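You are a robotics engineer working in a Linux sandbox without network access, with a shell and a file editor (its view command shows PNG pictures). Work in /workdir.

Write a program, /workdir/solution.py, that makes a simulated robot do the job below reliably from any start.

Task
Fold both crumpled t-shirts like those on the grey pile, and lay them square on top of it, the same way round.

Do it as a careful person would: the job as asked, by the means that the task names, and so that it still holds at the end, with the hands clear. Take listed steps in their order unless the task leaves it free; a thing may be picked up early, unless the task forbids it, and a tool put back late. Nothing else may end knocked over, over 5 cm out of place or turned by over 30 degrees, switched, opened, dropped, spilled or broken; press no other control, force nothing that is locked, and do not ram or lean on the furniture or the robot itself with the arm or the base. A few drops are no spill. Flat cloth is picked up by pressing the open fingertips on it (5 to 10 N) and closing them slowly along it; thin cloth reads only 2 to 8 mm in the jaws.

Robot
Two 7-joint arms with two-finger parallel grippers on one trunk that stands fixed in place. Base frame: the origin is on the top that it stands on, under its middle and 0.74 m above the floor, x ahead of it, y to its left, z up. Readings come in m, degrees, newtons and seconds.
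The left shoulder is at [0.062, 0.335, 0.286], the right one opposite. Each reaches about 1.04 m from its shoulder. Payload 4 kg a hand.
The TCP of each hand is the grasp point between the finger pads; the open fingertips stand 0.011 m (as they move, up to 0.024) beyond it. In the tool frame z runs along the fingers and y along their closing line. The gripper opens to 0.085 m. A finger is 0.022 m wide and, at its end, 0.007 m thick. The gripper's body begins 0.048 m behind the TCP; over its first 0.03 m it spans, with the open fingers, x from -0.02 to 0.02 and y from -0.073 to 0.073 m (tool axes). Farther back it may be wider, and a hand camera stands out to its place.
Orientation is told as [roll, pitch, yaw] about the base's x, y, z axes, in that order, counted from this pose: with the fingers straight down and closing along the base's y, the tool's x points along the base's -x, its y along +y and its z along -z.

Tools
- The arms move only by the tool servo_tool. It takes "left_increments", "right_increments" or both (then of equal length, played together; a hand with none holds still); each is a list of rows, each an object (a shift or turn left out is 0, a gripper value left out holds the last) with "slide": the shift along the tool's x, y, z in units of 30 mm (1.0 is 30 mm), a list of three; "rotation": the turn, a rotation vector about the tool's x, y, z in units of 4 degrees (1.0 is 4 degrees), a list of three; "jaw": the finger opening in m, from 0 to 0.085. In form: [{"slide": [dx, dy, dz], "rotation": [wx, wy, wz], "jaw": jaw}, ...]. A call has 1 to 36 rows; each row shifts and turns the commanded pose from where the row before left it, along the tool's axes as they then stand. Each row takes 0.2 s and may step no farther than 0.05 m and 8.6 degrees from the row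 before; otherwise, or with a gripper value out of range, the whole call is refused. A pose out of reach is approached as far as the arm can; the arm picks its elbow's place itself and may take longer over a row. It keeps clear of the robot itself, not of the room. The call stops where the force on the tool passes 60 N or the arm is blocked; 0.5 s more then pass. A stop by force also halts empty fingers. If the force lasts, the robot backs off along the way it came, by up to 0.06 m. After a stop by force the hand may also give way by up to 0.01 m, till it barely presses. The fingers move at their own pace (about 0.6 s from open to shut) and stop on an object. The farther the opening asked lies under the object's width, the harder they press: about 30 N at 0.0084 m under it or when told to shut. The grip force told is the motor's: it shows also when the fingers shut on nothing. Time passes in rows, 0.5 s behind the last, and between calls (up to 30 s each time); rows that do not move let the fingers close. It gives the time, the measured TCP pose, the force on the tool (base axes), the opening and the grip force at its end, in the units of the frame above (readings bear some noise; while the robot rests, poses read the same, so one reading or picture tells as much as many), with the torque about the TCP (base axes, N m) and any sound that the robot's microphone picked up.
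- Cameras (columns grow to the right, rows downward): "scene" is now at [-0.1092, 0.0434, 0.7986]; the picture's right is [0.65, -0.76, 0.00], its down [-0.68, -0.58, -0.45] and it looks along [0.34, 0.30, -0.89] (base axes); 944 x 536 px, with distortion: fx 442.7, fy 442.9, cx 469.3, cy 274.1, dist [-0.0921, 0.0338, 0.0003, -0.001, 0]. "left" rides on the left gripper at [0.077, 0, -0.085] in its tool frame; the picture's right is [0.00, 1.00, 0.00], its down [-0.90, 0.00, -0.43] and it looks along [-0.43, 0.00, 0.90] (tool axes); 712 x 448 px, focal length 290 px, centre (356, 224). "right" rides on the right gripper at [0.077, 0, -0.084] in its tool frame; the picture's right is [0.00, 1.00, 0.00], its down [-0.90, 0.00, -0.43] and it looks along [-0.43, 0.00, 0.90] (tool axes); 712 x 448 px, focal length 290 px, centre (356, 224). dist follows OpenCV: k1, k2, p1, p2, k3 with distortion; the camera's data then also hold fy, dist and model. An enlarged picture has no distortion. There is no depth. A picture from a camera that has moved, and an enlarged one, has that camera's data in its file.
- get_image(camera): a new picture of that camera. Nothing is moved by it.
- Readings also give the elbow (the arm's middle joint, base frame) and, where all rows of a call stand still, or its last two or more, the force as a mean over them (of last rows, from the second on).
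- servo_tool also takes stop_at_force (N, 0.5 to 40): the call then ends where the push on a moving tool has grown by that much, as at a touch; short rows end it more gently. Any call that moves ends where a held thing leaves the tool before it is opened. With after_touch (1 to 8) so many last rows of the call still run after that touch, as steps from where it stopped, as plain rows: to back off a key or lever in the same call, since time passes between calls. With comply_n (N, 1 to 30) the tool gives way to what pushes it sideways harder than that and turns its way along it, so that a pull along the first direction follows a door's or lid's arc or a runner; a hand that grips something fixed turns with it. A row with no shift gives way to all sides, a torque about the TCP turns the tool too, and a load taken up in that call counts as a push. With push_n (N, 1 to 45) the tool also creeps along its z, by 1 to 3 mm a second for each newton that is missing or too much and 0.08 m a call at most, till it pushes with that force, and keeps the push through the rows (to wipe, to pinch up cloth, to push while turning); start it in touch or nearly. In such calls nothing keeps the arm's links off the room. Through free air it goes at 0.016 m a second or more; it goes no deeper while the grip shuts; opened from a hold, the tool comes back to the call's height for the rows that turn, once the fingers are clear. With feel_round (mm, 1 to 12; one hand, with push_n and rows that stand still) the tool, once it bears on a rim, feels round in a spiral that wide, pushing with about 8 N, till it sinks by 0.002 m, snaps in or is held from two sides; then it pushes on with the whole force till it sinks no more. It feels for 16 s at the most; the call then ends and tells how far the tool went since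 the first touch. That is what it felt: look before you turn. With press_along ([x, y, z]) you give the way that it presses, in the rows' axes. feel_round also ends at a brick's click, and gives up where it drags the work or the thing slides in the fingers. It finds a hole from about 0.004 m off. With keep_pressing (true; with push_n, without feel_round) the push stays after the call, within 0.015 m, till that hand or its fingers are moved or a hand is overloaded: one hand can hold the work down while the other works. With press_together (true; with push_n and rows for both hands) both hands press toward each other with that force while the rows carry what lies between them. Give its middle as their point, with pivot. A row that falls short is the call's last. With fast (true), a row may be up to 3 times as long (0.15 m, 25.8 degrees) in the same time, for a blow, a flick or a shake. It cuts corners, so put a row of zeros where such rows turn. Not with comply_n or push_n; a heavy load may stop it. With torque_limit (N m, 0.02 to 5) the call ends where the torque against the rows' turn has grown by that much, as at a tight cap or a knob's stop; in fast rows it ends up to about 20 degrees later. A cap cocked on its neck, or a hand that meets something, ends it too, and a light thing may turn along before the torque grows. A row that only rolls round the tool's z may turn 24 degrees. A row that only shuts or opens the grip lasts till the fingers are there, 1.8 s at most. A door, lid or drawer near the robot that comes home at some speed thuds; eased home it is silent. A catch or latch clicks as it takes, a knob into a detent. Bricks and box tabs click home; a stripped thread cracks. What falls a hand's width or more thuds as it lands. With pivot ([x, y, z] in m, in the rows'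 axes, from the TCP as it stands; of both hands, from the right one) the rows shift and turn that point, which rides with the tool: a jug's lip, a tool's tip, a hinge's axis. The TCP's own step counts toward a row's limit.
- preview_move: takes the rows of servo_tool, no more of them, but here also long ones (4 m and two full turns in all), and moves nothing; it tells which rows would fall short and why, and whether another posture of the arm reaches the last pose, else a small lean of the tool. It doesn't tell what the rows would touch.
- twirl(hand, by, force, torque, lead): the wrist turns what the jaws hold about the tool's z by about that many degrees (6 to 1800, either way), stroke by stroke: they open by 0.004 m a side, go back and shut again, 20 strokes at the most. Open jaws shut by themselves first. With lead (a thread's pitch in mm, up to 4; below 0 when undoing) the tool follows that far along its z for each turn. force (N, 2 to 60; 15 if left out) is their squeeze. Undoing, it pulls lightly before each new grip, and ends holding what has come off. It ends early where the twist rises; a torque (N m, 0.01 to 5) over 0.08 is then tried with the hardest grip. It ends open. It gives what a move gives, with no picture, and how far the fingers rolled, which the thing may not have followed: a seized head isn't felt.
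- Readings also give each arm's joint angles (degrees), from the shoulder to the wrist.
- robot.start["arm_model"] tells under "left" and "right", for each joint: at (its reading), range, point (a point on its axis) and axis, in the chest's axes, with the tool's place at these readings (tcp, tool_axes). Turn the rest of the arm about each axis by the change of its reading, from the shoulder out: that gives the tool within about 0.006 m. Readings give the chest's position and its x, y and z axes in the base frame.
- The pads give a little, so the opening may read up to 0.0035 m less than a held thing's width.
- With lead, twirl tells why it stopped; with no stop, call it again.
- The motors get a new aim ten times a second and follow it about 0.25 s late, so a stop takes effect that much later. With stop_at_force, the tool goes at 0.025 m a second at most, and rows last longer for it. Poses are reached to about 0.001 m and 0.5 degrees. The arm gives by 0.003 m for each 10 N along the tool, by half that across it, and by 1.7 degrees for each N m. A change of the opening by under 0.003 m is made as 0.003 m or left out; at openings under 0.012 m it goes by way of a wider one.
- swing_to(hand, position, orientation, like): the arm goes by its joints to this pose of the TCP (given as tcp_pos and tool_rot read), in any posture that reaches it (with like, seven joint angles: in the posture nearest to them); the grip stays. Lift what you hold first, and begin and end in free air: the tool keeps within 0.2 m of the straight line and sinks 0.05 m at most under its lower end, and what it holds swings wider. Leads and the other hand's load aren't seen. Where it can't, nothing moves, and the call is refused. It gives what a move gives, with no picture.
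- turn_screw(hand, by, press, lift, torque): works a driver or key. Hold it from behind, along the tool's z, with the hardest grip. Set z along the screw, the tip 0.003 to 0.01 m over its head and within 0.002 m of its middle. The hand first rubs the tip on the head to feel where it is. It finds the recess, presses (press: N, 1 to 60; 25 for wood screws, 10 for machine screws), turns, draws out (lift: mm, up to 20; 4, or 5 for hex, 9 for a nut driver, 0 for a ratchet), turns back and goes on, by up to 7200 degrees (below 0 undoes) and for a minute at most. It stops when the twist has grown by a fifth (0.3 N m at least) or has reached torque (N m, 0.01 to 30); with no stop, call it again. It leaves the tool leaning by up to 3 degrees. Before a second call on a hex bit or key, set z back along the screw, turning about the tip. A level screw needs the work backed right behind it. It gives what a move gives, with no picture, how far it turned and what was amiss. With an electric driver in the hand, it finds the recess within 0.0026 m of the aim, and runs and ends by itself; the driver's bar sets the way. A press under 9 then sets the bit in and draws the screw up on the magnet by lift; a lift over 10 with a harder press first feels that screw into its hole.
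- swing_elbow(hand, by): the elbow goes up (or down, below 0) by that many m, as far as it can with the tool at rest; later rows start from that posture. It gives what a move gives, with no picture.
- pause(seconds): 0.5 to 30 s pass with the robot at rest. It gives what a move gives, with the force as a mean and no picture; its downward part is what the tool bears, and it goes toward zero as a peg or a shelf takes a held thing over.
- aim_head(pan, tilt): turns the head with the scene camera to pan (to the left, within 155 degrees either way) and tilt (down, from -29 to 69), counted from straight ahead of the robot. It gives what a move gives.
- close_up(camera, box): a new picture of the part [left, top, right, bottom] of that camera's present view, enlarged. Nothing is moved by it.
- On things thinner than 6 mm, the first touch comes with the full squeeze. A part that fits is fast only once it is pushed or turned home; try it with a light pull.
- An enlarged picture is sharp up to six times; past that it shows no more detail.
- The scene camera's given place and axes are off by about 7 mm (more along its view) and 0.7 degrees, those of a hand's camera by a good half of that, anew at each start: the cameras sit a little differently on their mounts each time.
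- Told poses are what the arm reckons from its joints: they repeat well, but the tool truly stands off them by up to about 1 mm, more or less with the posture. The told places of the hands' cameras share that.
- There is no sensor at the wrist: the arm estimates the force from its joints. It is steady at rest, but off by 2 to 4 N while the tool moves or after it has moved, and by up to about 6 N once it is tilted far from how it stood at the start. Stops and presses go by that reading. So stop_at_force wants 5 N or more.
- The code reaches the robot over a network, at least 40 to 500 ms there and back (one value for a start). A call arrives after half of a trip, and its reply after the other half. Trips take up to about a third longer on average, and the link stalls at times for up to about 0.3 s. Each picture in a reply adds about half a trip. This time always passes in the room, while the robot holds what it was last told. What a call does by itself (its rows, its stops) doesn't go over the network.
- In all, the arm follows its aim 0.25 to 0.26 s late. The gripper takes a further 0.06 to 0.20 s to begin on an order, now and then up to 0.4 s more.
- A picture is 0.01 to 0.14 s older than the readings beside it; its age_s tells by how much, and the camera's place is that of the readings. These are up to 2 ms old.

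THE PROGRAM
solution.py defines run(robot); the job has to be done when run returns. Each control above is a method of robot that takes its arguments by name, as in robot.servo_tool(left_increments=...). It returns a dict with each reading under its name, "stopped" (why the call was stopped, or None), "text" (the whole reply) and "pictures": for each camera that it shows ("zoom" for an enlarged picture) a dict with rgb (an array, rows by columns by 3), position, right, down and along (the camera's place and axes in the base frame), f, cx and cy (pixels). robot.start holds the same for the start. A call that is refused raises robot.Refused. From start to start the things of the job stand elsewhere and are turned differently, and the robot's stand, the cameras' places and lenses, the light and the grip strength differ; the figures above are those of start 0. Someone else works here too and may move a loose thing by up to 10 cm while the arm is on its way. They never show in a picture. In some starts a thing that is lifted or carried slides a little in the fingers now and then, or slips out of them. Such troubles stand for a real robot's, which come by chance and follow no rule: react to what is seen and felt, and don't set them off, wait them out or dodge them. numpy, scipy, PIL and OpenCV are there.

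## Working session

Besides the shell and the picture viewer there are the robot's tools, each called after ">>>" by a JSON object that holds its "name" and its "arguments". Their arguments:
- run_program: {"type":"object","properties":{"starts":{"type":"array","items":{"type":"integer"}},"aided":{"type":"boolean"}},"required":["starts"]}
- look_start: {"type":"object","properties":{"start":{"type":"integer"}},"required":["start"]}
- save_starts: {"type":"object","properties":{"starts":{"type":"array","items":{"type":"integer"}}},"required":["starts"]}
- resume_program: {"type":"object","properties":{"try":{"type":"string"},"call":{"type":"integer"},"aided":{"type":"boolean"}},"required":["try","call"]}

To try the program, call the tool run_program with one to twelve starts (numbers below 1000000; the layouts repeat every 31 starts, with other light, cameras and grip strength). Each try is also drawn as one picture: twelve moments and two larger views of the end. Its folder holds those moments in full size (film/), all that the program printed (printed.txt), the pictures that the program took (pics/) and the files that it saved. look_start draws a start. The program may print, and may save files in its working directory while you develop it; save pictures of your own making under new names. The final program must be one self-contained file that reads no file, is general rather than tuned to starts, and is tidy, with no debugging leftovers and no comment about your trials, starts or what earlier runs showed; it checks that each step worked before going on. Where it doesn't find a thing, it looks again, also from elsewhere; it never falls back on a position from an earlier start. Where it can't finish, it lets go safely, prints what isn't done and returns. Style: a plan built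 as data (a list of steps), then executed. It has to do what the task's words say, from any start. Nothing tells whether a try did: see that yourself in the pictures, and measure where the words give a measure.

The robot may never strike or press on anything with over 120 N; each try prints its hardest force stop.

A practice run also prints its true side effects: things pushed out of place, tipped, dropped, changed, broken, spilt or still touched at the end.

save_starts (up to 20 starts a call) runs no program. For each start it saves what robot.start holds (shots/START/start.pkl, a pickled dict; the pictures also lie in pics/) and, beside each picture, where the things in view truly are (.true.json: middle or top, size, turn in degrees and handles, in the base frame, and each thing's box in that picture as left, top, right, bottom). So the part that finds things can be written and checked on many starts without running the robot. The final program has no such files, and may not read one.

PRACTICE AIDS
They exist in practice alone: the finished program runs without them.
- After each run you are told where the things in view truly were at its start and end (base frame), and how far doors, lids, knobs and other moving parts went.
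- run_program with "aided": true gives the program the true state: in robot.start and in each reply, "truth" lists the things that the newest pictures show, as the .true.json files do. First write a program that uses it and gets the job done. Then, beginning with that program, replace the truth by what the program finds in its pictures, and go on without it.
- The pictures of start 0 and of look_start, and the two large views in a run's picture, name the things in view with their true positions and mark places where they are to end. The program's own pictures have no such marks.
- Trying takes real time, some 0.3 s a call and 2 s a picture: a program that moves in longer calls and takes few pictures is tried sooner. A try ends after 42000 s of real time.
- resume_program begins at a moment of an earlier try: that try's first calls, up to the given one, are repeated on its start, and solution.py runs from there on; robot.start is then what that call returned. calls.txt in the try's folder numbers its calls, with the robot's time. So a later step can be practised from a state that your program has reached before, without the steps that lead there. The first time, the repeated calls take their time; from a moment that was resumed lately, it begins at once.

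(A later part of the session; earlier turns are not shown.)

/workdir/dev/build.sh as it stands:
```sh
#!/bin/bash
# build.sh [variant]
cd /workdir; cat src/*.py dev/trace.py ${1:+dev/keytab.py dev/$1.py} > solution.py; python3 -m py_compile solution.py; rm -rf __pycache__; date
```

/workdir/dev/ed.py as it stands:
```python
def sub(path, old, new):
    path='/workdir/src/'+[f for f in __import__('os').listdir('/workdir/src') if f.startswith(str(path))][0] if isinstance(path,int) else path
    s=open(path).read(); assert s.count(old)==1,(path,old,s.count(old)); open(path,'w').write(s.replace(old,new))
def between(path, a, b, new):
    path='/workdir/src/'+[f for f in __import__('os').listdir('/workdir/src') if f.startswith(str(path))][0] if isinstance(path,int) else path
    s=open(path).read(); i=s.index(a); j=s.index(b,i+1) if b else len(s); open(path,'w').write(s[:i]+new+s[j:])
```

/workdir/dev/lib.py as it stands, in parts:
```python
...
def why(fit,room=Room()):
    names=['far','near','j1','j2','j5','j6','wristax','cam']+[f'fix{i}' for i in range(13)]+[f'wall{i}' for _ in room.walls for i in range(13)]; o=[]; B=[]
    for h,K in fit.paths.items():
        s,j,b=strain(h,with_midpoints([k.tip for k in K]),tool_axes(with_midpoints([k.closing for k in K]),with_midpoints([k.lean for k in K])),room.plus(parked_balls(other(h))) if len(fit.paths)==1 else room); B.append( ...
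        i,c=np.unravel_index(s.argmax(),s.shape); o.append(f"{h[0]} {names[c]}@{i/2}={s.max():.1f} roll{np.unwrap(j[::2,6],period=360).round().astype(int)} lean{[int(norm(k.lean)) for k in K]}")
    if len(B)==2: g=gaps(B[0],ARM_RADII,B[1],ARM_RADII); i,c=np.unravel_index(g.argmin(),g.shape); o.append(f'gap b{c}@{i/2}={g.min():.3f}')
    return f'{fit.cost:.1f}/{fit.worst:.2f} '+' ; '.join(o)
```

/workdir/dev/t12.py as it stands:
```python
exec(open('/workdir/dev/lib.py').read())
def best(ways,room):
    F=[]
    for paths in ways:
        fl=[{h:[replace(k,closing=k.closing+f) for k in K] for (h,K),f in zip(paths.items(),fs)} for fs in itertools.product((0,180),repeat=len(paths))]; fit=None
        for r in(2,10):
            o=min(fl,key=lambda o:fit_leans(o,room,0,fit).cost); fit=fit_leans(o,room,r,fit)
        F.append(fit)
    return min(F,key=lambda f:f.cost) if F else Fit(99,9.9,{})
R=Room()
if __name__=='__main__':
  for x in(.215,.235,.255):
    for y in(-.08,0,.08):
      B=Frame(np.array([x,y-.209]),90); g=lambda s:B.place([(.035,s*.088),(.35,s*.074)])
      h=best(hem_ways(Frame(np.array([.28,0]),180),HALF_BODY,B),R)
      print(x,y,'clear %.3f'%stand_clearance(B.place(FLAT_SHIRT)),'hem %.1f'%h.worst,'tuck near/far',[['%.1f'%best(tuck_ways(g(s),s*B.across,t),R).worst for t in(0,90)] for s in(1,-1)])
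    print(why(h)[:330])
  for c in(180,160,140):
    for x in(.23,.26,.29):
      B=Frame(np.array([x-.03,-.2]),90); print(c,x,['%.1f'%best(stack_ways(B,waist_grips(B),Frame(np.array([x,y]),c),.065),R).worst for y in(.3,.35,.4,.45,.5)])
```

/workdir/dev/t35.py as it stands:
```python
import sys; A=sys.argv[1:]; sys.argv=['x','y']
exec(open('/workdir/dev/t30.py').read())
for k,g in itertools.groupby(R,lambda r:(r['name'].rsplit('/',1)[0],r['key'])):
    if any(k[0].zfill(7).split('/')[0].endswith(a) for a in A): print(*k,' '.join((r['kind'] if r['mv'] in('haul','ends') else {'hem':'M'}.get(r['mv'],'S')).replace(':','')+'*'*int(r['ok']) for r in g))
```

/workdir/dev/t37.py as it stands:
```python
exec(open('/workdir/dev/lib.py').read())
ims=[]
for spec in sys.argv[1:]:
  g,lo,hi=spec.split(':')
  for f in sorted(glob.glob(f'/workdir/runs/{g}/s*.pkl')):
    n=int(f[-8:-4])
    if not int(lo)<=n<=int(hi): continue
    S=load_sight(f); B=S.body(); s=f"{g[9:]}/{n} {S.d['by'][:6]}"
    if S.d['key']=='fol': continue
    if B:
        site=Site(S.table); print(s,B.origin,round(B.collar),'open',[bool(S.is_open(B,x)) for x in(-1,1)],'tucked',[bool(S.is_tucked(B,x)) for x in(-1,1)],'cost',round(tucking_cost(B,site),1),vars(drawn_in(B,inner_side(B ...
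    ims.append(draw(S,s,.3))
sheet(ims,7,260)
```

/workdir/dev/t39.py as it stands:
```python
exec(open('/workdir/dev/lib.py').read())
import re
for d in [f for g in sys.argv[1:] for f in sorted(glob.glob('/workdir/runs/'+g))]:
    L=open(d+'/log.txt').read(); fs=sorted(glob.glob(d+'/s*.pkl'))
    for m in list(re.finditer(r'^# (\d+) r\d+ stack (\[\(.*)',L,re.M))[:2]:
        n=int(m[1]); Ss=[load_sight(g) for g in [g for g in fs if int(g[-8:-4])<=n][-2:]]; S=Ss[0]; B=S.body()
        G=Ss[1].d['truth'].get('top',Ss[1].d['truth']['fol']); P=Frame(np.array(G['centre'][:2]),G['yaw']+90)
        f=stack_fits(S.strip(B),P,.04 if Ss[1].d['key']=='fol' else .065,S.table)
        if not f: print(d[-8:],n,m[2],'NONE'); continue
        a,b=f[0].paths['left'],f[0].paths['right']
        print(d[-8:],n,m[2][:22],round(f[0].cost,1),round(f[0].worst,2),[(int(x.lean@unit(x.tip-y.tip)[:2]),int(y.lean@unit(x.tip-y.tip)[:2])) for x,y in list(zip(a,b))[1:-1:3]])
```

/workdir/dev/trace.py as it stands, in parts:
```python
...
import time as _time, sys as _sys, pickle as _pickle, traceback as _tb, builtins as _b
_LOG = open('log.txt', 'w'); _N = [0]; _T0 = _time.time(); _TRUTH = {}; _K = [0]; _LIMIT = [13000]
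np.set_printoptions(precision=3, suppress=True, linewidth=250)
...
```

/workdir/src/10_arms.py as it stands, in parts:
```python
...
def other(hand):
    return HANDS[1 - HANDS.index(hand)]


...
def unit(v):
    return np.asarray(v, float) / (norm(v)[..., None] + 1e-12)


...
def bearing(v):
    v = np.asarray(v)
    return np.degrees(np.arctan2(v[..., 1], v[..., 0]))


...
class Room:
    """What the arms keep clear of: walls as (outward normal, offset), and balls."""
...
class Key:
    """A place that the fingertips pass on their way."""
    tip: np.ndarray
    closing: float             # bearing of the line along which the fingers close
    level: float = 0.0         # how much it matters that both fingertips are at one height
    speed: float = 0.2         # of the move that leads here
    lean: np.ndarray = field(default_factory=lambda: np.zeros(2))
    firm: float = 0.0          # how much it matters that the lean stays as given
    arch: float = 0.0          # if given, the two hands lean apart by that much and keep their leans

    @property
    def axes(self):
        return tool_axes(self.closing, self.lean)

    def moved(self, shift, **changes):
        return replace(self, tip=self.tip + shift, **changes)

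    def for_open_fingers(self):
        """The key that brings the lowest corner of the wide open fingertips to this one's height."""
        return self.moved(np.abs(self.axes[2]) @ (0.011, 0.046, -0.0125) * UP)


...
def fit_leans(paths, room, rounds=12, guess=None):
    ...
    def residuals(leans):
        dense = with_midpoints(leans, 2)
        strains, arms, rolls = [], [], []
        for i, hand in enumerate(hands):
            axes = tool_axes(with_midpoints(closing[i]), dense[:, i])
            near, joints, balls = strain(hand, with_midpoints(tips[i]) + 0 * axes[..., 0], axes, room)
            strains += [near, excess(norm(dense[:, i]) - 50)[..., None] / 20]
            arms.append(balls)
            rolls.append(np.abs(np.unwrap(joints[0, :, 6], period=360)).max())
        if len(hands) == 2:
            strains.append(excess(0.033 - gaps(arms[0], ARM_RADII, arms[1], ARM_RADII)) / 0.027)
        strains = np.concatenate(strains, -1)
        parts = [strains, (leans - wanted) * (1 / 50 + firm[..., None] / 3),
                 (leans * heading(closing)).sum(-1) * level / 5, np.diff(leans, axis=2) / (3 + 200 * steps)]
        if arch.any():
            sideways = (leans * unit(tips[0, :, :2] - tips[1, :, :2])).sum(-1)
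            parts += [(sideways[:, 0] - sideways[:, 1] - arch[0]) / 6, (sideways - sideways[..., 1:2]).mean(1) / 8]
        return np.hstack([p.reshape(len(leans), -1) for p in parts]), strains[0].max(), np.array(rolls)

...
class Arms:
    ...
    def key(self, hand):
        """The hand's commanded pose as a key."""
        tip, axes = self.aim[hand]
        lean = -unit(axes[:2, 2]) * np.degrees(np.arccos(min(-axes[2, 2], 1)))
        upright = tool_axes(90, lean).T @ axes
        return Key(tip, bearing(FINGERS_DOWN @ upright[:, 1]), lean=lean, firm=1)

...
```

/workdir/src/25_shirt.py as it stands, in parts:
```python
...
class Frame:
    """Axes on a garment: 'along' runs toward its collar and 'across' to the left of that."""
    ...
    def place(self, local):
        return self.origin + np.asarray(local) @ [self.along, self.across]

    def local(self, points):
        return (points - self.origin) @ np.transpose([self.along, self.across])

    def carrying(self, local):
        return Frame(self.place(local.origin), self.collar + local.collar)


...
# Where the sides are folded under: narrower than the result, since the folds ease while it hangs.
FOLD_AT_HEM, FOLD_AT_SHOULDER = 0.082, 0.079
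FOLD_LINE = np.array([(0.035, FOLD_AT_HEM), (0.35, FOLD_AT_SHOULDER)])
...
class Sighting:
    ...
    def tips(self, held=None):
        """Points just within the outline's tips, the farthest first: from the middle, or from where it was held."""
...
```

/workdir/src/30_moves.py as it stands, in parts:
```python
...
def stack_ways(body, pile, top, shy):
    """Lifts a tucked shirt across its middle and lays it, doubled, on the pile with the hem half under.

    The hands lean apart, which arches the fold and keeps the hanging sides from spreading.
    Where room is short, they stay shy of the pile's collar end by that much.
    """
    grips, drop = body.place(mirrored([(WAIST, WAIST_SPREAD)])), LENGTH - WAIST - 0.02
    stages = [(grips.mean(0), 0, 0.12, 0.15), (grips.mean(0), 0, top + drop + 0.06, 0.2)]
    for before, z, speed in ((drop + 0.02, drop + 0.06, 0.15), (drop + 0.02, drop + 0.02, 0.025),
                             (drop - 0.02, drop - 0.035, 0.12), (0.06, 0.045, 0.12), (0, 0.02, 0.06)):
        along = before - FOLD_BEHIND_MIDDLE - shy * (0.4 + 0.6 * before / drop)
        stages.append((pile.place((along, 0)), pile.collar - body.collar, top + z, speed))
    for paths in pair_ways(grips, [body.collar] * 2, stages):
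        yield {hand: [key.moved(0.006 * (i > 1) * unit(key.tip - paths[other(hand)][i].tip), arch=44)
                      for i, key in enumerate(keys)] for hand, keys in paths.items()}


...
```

```bash
cd /workdir && export OMP_NUM_THREADS=1 && sed -i "s/if not f: print(d\[-8:\],n,m\[2\],'NONE'); continue/if not f:\n            Fit.feasible=True; print(d[-8:],n,why(stack_fits(S.strip(B),P,.04,S.table)[0],Room(S.table.walls))); Fit.feasible=property(lambda s:s.worst<=1); continue/" dev/t39.py && python3 dev/t39.py '040_start3*' '040_start60'
```

```text
_start33 142 [('lr', 6.2, 0.4)] 9.0 1.0 [(18, -25), (18, -24), (17, -25), (18, -25)]
_start33 300 13.7/1.04 l j2@5.5=0.1 roll[-51 -43 -47 -56 -54 -44 -25 -24 -27 -34 -39 -47] lean[20, 19, 20, 20, 20, 19, 17, 18, 19, 18, 18, 18] ; r j5@1.0=1.0 roll[ -75 -165  -88  -50  -32   -2   17   18   21   27   30   22] lean[23, 23, 23, 23, 23, 23, 26, 25, 24, 26, 27, 33] ; gap b15@7.0=0.027
_start34 188 [('lr', 5.7, 0.2)] 8.7 0.97 [(10, -31), (8, -36), (11, -32)]
_start34 576 606.1/1.54 l far@8.0=0.2 roll[-52 -44 -49 -59 -43 -42 -43 -45 -47 -47] lean[15, 12, 15, 14, 10, 10, 12, 16, 18, 23] ; r j5@1.0=1.3 roll[136  29 114 151 178 177 180 185 188 186] lean[28, 28, 28, 29, 37, 36, 34, 34, 37, 42] ; gap b0@1.0=0.050
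_start35 445 31.1/1.21 l far@9.0=0.1 roll[-51 -42 -48 -57 -32 -30 -32 -33 -37 -38] lean[14, 12, 15, 14, 10, 10, 12, 18, 19, 24] ; r j5@1.0=1.2 roll[ -51 -150  -65  -24   -2   -1    2    9   15    9] lean[28, 29, 28, 29, 38, 37, 34, 30, 30, 32] ; gap b4@1.0=0.031
_start35 627 22.4/1.13 l far@9.0=0.1 roll[-50 -41 -47 -56 -33 -32 -33 -35 -38 -39] lean[14, 12, 14, 13, 9, 10, 12, 17, 18, 23] ; r j5@1.0=1.1 roll[ -68 -154  -82  -39   -4   -3    0   10   16    9] lean[29, 30, 29, 30, 36, 35, 33, 30, 30, 33] ; gap b4@1.0=0.032
_start60 190 50.0/1.37 l far@9.0=0.1 roll[-54 -48 -51 -59 -29 -28 -29 -30 -33 -34] lean[12, 9, 12, 10, 7, 7, 9, 17, 19, 25] ; r j5@1.0=1.4 roll[ -68 -160  -82  -30   -2   -1    3    8   15    7] lean[32, 32, 32, 32, 42, 41, 38, 33, 33, 35] ; gap b4@1.0=0.032
_start60 451 51.5/1.38 l far@9.0=0.1 roll[-54 -48 -51 -60 -29 -28 -29 -30 -33 -34] lean[12, 9, 12, 11, 7, 8, 10, 17, 20, 26] ; r j5@1.0=1.4 roll[ -66 -160  -80  -28   -1    1    4    9   15    7] lean[31, 31, 31, 32, 43, 42, 38, 33, 33, 35] ; gap b4@1.0=0.031
```

```bash
cd /workdir && export OMP_NUM_THREADS=1 && python3 - <<'E'
exec(open('dev/ed.py').read())
sub(10,'''        if arch.any():
            sideways = (leans * unit(tips[0, :, :2] - tips[1, :, :2])).sum(-1)
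            parts += [(sideways[:, 0] - sideways[:, 1] - arch[0]) / 6, (sideways - sideways[..., 1:2]).mean(1) / 8]
''','''        parts.append(((leans * unit(tips - tips[::-1])[..., :2]).sum(-1) - arch) * (arch > 0) / 6)
''')
sub(10,"# if given, the two hands lean apart by that much and keep their leans","# if given, by how much the hand is to lean away from the other")
sub(25,"0.082, 0.079","0.083, 0.081")
sub(30,'''        yield {hand: [key.moved(0.006 * (i > 1) * unit(key.tip - paths[other(hand)][i].tip), arch=44)
''','''        yield {hand: [key.moved(0.006 * (i > 1) * unit(key.tip - paths[other(hand)][i].tip), arch=22 + 7 * (i > 1))
''')
sub(30,"The hands lean apart, which","In lifting, the hands lean farther apart, which")
E
python3 dev/t39.py '040*' '038_start38' '038_start44' '038_start58' '038_start61'
```

```text
_start33 142 [('lr', 6.2, 0.4)] 20.1 0.7 [(22, -20), (28, -28), (23, -28), (22, -28)]
_start33 300 [('lr', 6.3, 0.5)] 19.5 0.89 [(22, -19), (28, -28), (23, -28), (23, -28)]
_start34 188 [('lr', 5.7, 0.2)] 12.5 0.74 [(21, -21), (27, -33), (28, -29)]
_start34 576 [('lr', 6.0, 0.2)] 14.2 0.86 [(22, -21), (28, -34), (28, -29)]
_start35 445 [('lr', 5.4, 0.2)] 12.3 0.73 [(22, -21), (27, -33), (28, -28)]
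_start35 627 [('lr', 5.7, 0.2)] 14.0 0.84 [(22, -20), (27, -34), (28, -28)]
_start41 221 [('lr', 8.3, 0.3)] 18.5 1.0 [(22, -20), (28, -28), (27, -33), (28, -30)]
_start41 519 [('lr', 8.7, 0.3)] 18.7 0.92 [(22, -21), (28, -28), (26, -34), (28, -29)]
_start42 168 [('lr', 5.7, 0.2)] 14.0 0.67 [(22, -20), (26, -33), (28, -28)]
_start42 184 [('lr', 5.7, 0.2)] 14.0 0.67 [(22, -20), (26, -33), (28, -28)]
_start49 143 [('lr', 6.8, 0.5)] 23.4 0.8 [(21, -22), (27, -28), (22, -28), (21, -28)]
_start49 308 [('lr', 7.0, 0.5)] 23.4 0.8 [(21, -22), (27, -28), (22, -28), (21, -28)]
_start53 227 [('lr', 8.2, 0.3)] 17.7 0.98 [(22, -21), (28, -28), (27, -33), (28, -29)]
_start53 537 [('lr', 9.1, 0.3)] 19.0 0.92 [(21, -21), (28, -28), (26, -34), (28, -29)]
_start57 179 [('lr', 5.8, 0.2)] 14.1 0.8 [(22, -19), (26, -33), (28, -28)]
_start57 195 [('lr', 5.8, 0.2)] 14.1 0.77 [(22, -19), (26, -33), (28, -28)]
_start60 190 [('lr', 6.2, 0.2)] 18.3 0.93 [(21, -21), (26, -35), (28, -30)]
_start60 451 18.3/0.93 l j6@4.0=0.4 roll[-45 -33 -36 -45 -19 -17 -18 -14 -14 -21] lean[21, 22, 28, 29, 40, 40, 39, 45, 47, 52] ; r far@4.0=0.9 roll[-22 -76 -45 -12   1   4   6   3   7   1] lean[21, 21, 28, 28, 43, 42, 38, 30, 29, 32] ; gap b4@1.0=0.032
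_start92 143 [('lr', 9.5, 0.4)] 29.5 0.91 [(21, -21), (22, -28), (23, -28), (20, -28)]
_start92 303 103.3/1.63 l wall11@5.0=1.6 roll[ -98 -117 -114  -96  -79  -36   85  108  109  112  127  127  115] lean[21, 21, 28, 28, 28, 15, 44, 37, 36, 33, 22, 21, 22] ; r far@0.0=0.0 roll[ -20  -16  -14  -15  -44  -73 -105 -146 -142 -131  -96  -93 -119] lean[21, 21, 28, 30, 28, 28, 28, 29, 29, 29, 28, 28, 28] ; gap b3@0.0=0.033
_start99 218 [('lr', 8.9, 0.3)] 19.8 0.94 [(21, -21), (28, -28), (26, -34), (28, -29)]
_start38 265 [('lr', 11.7, 1.0)] 21.8 0.96 [(21, -22), (28, -27), (26, -33), (28, -29)]
_start44 256 [('lr', 7.6, 0.3)] 14.2 0.72 [(21, -21), (28, -28), (27, -32), (28, -28)]
_start44 659 [('lr', 7.0, 0.2)] 14.0 0.82 [(21, -21), (28, -28), (27, -33), (28, -29)]
_start58 173 [('lr', 7.7, 0.3)] 14.6 0.85 [(21, -21), (24, -28), (27, -28), (26, -28)]
_start58 453 [('lr', 9.1, 0.3)] 17.2 0.89 [(21, -21), (26, -28), (27, -28), (26, -28)]
_start61 139 40.9/1.08 l wall11@4.5=1.1 roll[ -96 -115 -113  -95  -57   81  107  108  111  128  129  116] lean[21, 21, 28, 29, 22, 51, 38, 36, 33, 21, 20, 22] ; r far@0.0=0.0 roll[ -21  -16  -16  -17  -54  -95 -148 -145 -133  -96  -92 -119] lean[21, 21, 28, 30, 28, 28, 29, 29, 29, 28, 28, 28] ; gap b3@0.0=0.033
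```

```bash
cd /workdir && export OMP_NUM_THREADS=1 && python3 - <<'E'
exec(open('dev/ed.py').read())
sub(10,"- arch) * (arch > 0) / 6)","- arch) * (arch > 0) / 13)")
sub('dev/t39.py',"[1:-1:3]])","[1:-1:3]],re.findall(r'[lr] \\w+@\\S+',why(f[0],Room(S.table.walls))))")
E
python3 dev/t39.py '040*' '038_start38' '038_start44' '038_start58' '038_start61' | cut -c7- | sed "s/\[('lr', //"
```

```text
33 142 6.2, 0.4)] 12.0 0.55 [(23, -18), (26, -26), (19, -27), (19, -27)] ['l wall7@11.0=0.2', 'r j5@1.0=0.6']
33 300 6.3, 0.5)] 11.8 0.58 [(24, -15), (26, -26), (20, -28), (19, -28)] ['l wall7@11.0=0.2', 'r j5@1.0=0.6']
34 188 5.7, 0.2)] 10.2 0.36 [(21, -21), (25, -36), (26, -30)] ['l j6@4.0=0.2', 'r far@4.0=0.4']
34 576 6.0, 0.2)] 11.1 0.41 [(22, -20), (25, -37), (26, -31)] ['l j6@4.0=0.2', 'r far@4.0=0.4']
35 445 5.4, 0.2)] 9.9 0.37 [(22, -21), (24, -36), (26, -28)] ['l j6@4.0=0.2', 'r far@4.0=0.4']
35 627 5.7, 0.2)] 10.7 0.41 [(22, -20), (23, -38), (26, -28)] ['l j6@4.0=0.3', 'r far@4.0=0.4']
41 221 8.3, 0.3)] 14.7 0.57 [(23, -18), (26, -26), (23, -36), (27, -31)] ['l cam@1.0=0.0', 'r far@6.0=0.6']
41 519 8.7, 0.3)] 15.2 0.5 [(22, -20), (26, -26), (21, -37), (27, -30)] ['l far@0.0=0.0', 'r far@7.0=0.5']
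42 168 5.7, 0.2)] 11.1 0.39 [(22, -20), (22, -37), (25, -28)] ['l j6@4.0=0.3', 'r far@4.0=0.4']
42 184 5.7, 0.2)] 11.1 0.39 [(22, -20), (22, -37), (25, -28)] ['l j6@4.0=0.3', 'r far@4.0=0.4']
49 143 6.8, 0.5)] 14.0 0.51 [(21, -22), (22, -27), (19, -27), (18, -27)] ['l j2@4.5=0.4', 'r far@0.0=0.0']
49 308 7.0, 0.5)] 14.1 0.55 [(21, -22), (23, -27), (19, -27), (18, -27)] ['l j2@4.5=0.4', 'r far@0.0=0.0']
53 227 8.2, 0.3)] 14.5 0.56 [(22, -20), (26, -26), (23, -35), (27, -31)] ['l far@0.0=0.0', 'r far@6.0=0.6']
53 537 9.1, 0.3)] 15.6 0.51 [(21, -21), (26, -26), (21, -37), (27, -30)] ['l far@0.0=0.0', 'r far@7.0=0.5']
57 179 5.8, 0.2)] 11.0 0.42 [(23, -19), (22, -38), (26, -28)] ['l j6@4.0=0.3', 'r far@4.0=0.4']
57 195 5.8, 0.2)] 11.0 0.42 [(23, -19), (22, -38), (26, -28)] ['l j6@4.0=0.3', 'r far@4.0=0.4']
60 190 6.2, 0.2)] 13.1 0.47 [(21, -21), (22, -39), (25, -31)] ['l j6@4.0=0.3', 'r far@4.0=0.5']
60 451 6.5, 0.2)] 14.5 0.51 [(22, -21), (21, -41), (25, -31)] ['l j6@4.0=0.3', 'r far@4.0=0.5']
92 143 9.5, 0.4)] 17.9 0.54 [(21, -21), (12, -27), (20, -26), (18, -27)] ['l j2@4.5=0.5', 'r far@0.0=0.0']
92 303 11.3, 0.4)] 22.1 0.71 [(21, -21), (19, -27), (20, -26), (19, -27)] ['l wall11@5.0=0.7', 'r j6@3.0=0.0']
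99 218 8.9, 0.3)] 15.7 0.51 [(21, -21), (26, -26), (21, -37), (27, -30)] ['l far@0.0=0.0', 'r far@7.0=0.5']
38 265 11.7, 1.0)] 18.6 0.97 [(21, -22), (26, -26), (20, -36), (27, -29)] ['l j2@5.5=0.0', 'r far@7.0=0.5']
44 256 7.6, 0.3)] 12.4 0.42 [(21, -21), (26, -26), (23, -34), (27, -28)] ['l far@0.0=0.0', 'r far@7.0=0.4']
44 659 7.0, 0.2)] 11.8 0.45 [(22, -21), (26, -26), (24, -35), (27, -30)] ['l far@0.0=0.0', 'r far@6.0=0.5']
58 173 7.7, 0.3)] 11.9 0.56 [(21, -21), (18, -26), (26, -26), (24, -27)] ['l wall11@4.5=0.6', 'r far@0.0=0.0']
58 453 9.1, 0.3)] 14.1 0.44 [(21, -21), (22, -26), (26, -26), (25, -27)] ['l wall11@5.0=0.4', 'r j6@3.0=0.1']
61 139 9.7, 0.4)] 19.4 0.8 [(21, -21), (14, -27), (19, -26), (17, -27)] ['l wall11@4.0=0.8', 'r far@0.0=0.0']
```

```bash
cd /workdir && export OMP_NUM_THREADS=1 && cat dev/mocks.sh; cat dev/mock.py; time bash dev/mocks.sh 7,30,13,5 6,0,1,18
```

```text
#!/bin/bash
export OMP_NUM_THREADS=1; cd /workdir
python3 dev/mock.py $1 $3 > /tmp/m1.txt 2>&1 & python3 dev/mock.py $2 $3 > /tmp/m2.txt 2>&1; wait
cat /tmp/m1.txt /tmp/m2.txt | sed 's/| tuck [^|]*//g;s/| hem [^|]*//g;s/| tow [^|]*//g;s/| stac [^|]*//g;s/haul [^|]*| //g'
exec(open('/workdir/dev/lib.py').read())
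import traceback
YAW=(1,3,4,5,9,11,12,16,26,29)
FRONT={**{n:.51 for n in(2,17,18,19,20,23,27,28)},**{n:.46 for n in(0,8,14,15,21,24,25,30)},13:.41,6:.36,10:.36,22:.36,7:.31,**{n:.36 for n in YAW}}
def truth(n):
    T={}
    for f in glob.glob(f'/workdir/shots/{n}/pics/*.true.json'):
        for t in json.load(open(f))['things']: T[t['name'][:3]]=t
    return T
class World:
    def __init__(s,n):
        T=truth(n); s.rng=np.random.default_rng(n+int(sys.argv[2]) if len(sys.argv)>2 else n)
        if n not in PILES or n==2:
            a=45 if n in YAW else 90; PILES[n]=(*(heading(a-90)*(FRONT[n]-.181)+heading(a)*(heading(a)@T['tea']['centre'][:2]+.3)),a)
        s.table=table_of(n); s.pile=Frame(np.array(PILES[n][:2]),PILES[n][2]+91); s.home=s.pile.origin.copy(); s.S={}; s.top=None
        for k in('red','tea'):
            c=np.array(T[k]['centre'][:2]); F=Frame(c,bearing(T[k]['own_corners'][3][:2]-c))
            s.S[k]=dict(poly=F.place(np.vstack([[.135,0],.1*heading(np.arange(40,330,20))])),body=None,up=False)
COL=dict(red=(130,62,75),tea=(50,88,90),grey=(90,97,112))
class MView:
    axes=np.eye(3)
    def chart(s,centre,half,cell,z=0,covered=None):
        st=np.arange(-half,half,cell); P=np.stack(np.meshgrid(st,st),-1)+centre; on=W.table.margin(P)>0
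        im=np.where(on[...,None],220,150).repeat(3,2).astype(np.uint8); fill=lambda p,c:cv2.fillPoly(im,[np.int32(np.round((p-P[0,0])/cell))],c)
        fill(W.pile.place(mirrored([(-.109,.089),(.109,.089)])),COL[W.top or 'grey']); fill(W.pile.place(mirrored([(-.059,.061),(-.045,.061)])),(215,170,85))
        for k,S in W.S.items():
            fill(S['poly'],COL[k])
            if S['up'] and not S.get('hid'): fill(S['body'].place(mirrored([(STRIPE-.007,.061),(STRIPE+.007,.061)])),(215,170,85))
        return Chart(P,im,on|True,on)
Eyes.view=lambda s,c:MView()
class MRobot:
    class Refused(Exception): pass
    def __init__(s,n): s.start=pickle.load(open(f'/workdir/shots/{n}/start.pkl','rb')); s.r=dict(s.start); s.n=0
    def out(s,**k): s.n+=1; return {**s.r,'stopped':None,'text':'',**k}
    def aim_head(s,**k): return s.out()
    pause=preview_move=aim_head
    def swing_to(s,hand,position,orientation,like): s.r[hand+'_tcp_pos']=position; s.r[hand+'_tool_rot']=orientation; return s.out()
    def servo_tool(s,**k):
        for h in HANDS:
            p=np.array(s.r[h+'_tcp_pos']); R=Rotation.from_euler('xyz',s.r[h+'_tool_rot'],degrees=True).as_matrix()@FINGERS_DOWN
            for r in k.get(h+'_increments',[]):
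                assert norm(np.array(r['slide']))*.03<=.05 and norm(np.array(r['rotation']))*4<=8.6,r
                p=p+R@r['slide']*.03; R=R@Rotation.from_rotvec(np.array(r['rotation'])*4,degrees=True).as_matrix()
                if 'jaw' in r: assert 0<=r['jaw']<=.085,r; s.r[h+'_width']=max(.003,r['jaw']+.0002)
            s.r[h+'_tcp_pos']=p.tolist(); s.r[h+'_tool_rot']=Rotation.from_matrix(R@FINGERS_DOWN).as_euler('xyz',degrees=True).tolist()
        return s.out(stopped='force' if 'stop_at_force' in k else None)
_carry=Job.carry
def carry(s,name,shirt,sighting,fits):
    fr=sys._getframe(1); k='red' if shirt.tint[0]>0 else 'tea'; S=W.S[k]
    OUT.append(f"{name[:4]} "+(f"{fits[0].cost:.0f}/{fits[0].worst:.1f}" if fits else 'NONE'))
    assert len(shirt.moves)<12
    _carry(s,name,shirt,sighting,fits); P=list(fits[0].paths.values()); m=lambda i:np.mean([p[i].tip[:2] for p in P],0)
    if len(P)==1:
        S.update(poly=Frame(m(-2),bearing(m(-4)-m(-2))).place(mirrored([(-.015,.005),(.15,.09),(.3,.09),(.45,.005)])),up=False); OUT[-1]+=str(np.round(m(-4),2))+str(np.round(m(-2),2))
    elif name in('ends','hem','sleeves'):
        ln=lambda i:P[1][i].tip[:2]-P[0][i].tip[:2]
        d=left_of(unit(ln(-2))); sg=np.sign(d@(m(-5)-m(-2))); d*=sg
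        if name!='hem': Lh=hanging_length([p[1].tip[:2] for p in P]); rn=max(r for r in np.arange(.05,Lh,.005) if W.table.margin(Frame(m(-2),bearing(d)).place(mirrored([(r,.157)]))).min()>.02); B=Frame(m(-2)+rn*d,bearing(-d)); up=(k=='red')^(len(sys.argv)>2) if name=='ends' else S['up']^(sg==np.sign(left_of(ln(1))@S['body'].along)); OUT[-1]+=f' g{bearing(d):.0f} r{rn:.2f}'; poly=np.minimum(PATTERN,[rn+.025,1])
        else: B=Frame(m(-2)-d*.01,bearing(d)); up=S['up']^(sg!=np.sign(left_of(ln(1))@S['body'].along)); poly=PATTERN; OUT[-1]+=f' c{B.collar%360:.0f}{np.round(B.place((.21,0)),2)}'
        S.update(poly=B.place(poly),body=B,up=up,hid=name!='hem')
    elif name.startswith('tuck'):
        sd=fr.f_locals['side']; L=S['body'].local(resampled(S['poly'],.005)); L[:,1]=sd*np.minimum(sd*L[:,1],.09); S['poly']=S['body'].place(L)
    else: W.top=k; del W.S[k]; OUT[-1]+=str(np.round(W.pile.origin,2))
Job.carry=carry
_go=Arms.go_to_start
def go(s,fits,*a):
    name=sys._getframe(1).f_code.co_name
    if 'pile' in name:
        OUT.append(name[:3]+(f" {list(fits[0].paths)[0][0]}{fits[0].cost:.0f}/{fits[0].worst:.1f}" if fits else ' NONE'))
        if fits: k=list(fits[0].paths.values())[0]; OUT[-1]+=' tilt%.0f'%max(57*abs(x.axes[2,1]) for x in k[1:-1]); W.pile.origin=W.pile.origin+(k[-1].tip-k[0].tip)[:2]
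    return _go(s,fits,*a)
Arms.go_to_start=go
_hf=Job.hem_fits
def hf(s,hem,site):
    f=_hf(s,hem,site)
    if not f:
        __name__='x'; G=dict(__name__='x'); exec(open('/workdir/dev/t12.py').read(),G)
        OUT.append(f'NOHEM{hem[0].origin.round(2)}c{hem[0].collar:.0f} '+__import__('re').sub(r' roll.*?\] lean.*?\]','',why(G['best'](hem_ways(*hem,s.work_poses[0][1]),site.room),site.room)))
    return f
Job.hem_fits=hf
_rf=Job.ready_to_fold
def rf(s,S,site):
    r=_rf(s,S,site); B=S.body()
    if B and not r: OUT.append(f"NR open{[int(S.is_open(B,d)) for d in(-1,1)]} tuck{[len(tuck_fits(B,d,S.fold_grips(B,d),site)) for d in(-1,1)]} w{[S.half_widths(B,d,(.06,.13,.2)) for d in(-1,1)]} st{len(stack_fits(B,s.stacking_pose,s.top,site.table,.012))} c{B.collar:.0f}")
    return r
Job.ready_to_fold=rf
for n in eval(sys.argv[1]):
    W=World(n); OUT=[]; t=time.time(); _p=print; print=lambda x:OUT.append('!'+x.split(':')[-1][:25]) if 'Setback' in x or not OUT[-1].startswith('!') else None
    R=MRobot(n)
    try: run(R)
    except Exception: OUT.append("LOOP" if "len(shirt.moves)" in traceback.format_exc() else traceback.format_exc()[-500:])
    print=_p; print(n,'%.0fs'%(time.time()-t),R.n,' | '.join(dict.fromkeys(OUT)),'END' if not W.S and norm(W.pile.origin-W.home)<.03 else 'FAIL',flush=True)
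7 49s 233 ends 12/0.5 g-0 r0.16 | slee 15/0.5 g15 r0.14 | ! the first shirt cannot b | NR open[1, 0] tuck[0, 1] w[array([0.128, 0.126, 0.123]), array([0.083, 0.085, 0.088])] st1 c88 | ends 11/0.3 g-0 r0.17 | LOOP FAIL
30 58s 238 ends 4/0.2 g0 r0.28 | slee 16/0.6 g-47 r0.24 | ends 5/0.3 g-0 r0.28 
13 149s 283 ends 7/0.2 g-0 r0.26 | slee 13/0.4 g62 r0.29 | ends 7/0.2 g0 r0.26 | pus r25/0.5 tilt0 | pus l38/0.6 tilt10 END
5 159s 279 ends 2/0.1 g-30 r0.31 | slee 8/0.5 g120 r0.34 | ends 3/0.4 g-45 r0.31 | pus l19/0.4 tilt0 | pus l18/0.1 tilt0 END
6 110s 282 ends 9/0.2 g-0 r0.21 | slee 12/0.6 g-0 r0.21 | ends 10/1.0 g0 r0.21 | pus r19/0.6 tilt0 | pus l46/0.8 tilt14 END
0 118s 292 ends 4/0.3 g0 r0.31 | slee 7/0.7 g1 r0.31 | ends 5/0.3 g0 r0.31 | pus r18/0.3 tilt0 | pus l24/0.7 tilt3 | pus l22/0.7 tilt2 END
1 127s 262 ends 2/0.1 g-30 r0.31 | slee 8/0.5 g120 r0.34 | ends 6/0.8 g-45 r0.31 | pus l19/0.4 tilt0 END
18 96s 244 ends 2/0.5 g0 r0.31 | slee 8/0.7 g-1 r0.34 | ends 3/0.5 g0 r0.31 
real	7m30.855s
user	14m2.846s
sys	0m16.191s
```

```bash
cd /workdir && export OMP_NUM_THREADS=1 && grep -o 'hem [^|]*\|stac [^|]*' /tmp/m1.txt /tmp/m2.txt -h | tr '\n' ' ' | sed 's/END/END\n/g'; python3 - <<'E'
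exec(open('dev/ed.py').read())
sub('dev/mock.py',"S['poly']=S['body'].place(L)","fr_=lambda i:Frame(m(i),bearing(P[1][i].tip-P[0][i].tip)); S['body']=fr_(-2).carrying(Frame(fr_(1).local(S['body'].origin),S['body'].collar-fr_(1).collar)); S['poly']=S['body'].place(L)")
E
python3 dev/mock.py 7, & python3 dev/mock.py 7, 1; wait
```

```text
hem 3/0.4 c90[ 0.22 -0.03]  hem 4/0.6 c90[ 0.22 -0.03]  hem 3/0.4  hem 5/0.5 c255[ 0.3  -0.15]  hem 6/0.5 c255[ 0.3  -0.15]  stac 18/0.6[0.28 0.22]  stac 20/0.6[0.28 0.22] END
 hem 3/0.5 c90[0.26 0.03]  hem 4/0.9 c105[0.24 0.06]  stac 12/0.5[0.28 0.52]  stac 14/0.5[0.28 0.52]  hem 3/0.4 c90[0.25 0.06]  hem 14/0.8 c75[0.32 0.12]  stac 10/0.3[0.58 0.33]  hem 3/0.3 c90[0.25 0.06]  stac 9/0.3[0.58 0.33]  hem 3/0.5 c90[0.24 0.03]  stac 14/0.6[0.26 0.52]  hem 3/0.4 c90[0.24 0.03]  stac 15/0.7[0.26 0.52]  hem 3/0.5 c105[0.29 0.  ]  hem 3/0.6 c105[0.29 0.  ]  stac 10/0.6[0.33 0.42]  hem 3/0.4 c90[0.25 0.06]  hem 7/0.7 c210[0.32 0.06]  stac 11/0.4[0.58 0.33]  hem 3/0.3 c90[0.25 0.06]  stac 9/0.3[0.58 0.33]  hem 3/0.4 c240[ 0.31 -0.12]  stac 15/0.5[0.33 0.28]  stac 16/0.6[0.33 0.28] END
 7 44s 279 haul 24/0.9[-0.22  0.93][-0.22  0.35] | haul 7/0.6[ 0.17 -0.21][0.17 0.37] | ends 12/0.5 g-0 r0.16 | hem 3/0.4 c90[ 0.22 -0.03] | tuck 2/0.3 | tuck 1/0.1 | tow l0/0.0 tilt0 | stac 19/0.8[0.21 0.55] | haul 31/0.8[ 0.17 -0.21][0.17 0.37] | ends 12/0.5 g0 r0.16 | hem 3/0.3 c90[ 0.22 -0.03] | slee 15/0.5 g15 r0.14 | hem 4/0.6 c90[ 0.22 -0.03] | stac 20/0.8[0.21 0.55] | pus r27/0.6 tilt2 | pus l51/1.0 tilt15 | pus l28/0.7 tilt1 END
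7 45s 279 haul 24/0.9[-0.22  0.93][-0.22  0.35] | haul 7/0.6[ 0.17 -0.21][0.17 0.37] | ends 12/0.5 g-0 r0.16 | hem 3/0.4 c90[ 0.22 -0.03] | slee 15/0.5 g15 r0.14 | hem 4/0.6 c90[ 0.22 -0.03] | tuck 2/0.3 | tuck 1/0.1 | tow l0/0.0 tilt0 | stac 19/0.8[0.21 0.55] | haul 31/0.8[ 0.17 -0.21][0.17 0.37] | ends 12/0.5 g0 r0.16 | hem 3/0.3 c90[ 0.22 -0.03] | stac 20/0.8[0.21 0.55] | pus r27/0.6 tilt2 | pus l51/1.0 tilt15 | pus l28/0.7 tilt1 END
```

```bash
cd /workdir && sed -i 's/_LIMIT = \[13000\]/_LIMIT = [13500]/' dev/trace.py && dev/build.sh && cp -r src bak/src_041 && awk 'length>120{print FILENAME": "FNR}' src/*.py
```

```text
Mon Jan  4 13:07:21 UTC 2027
```

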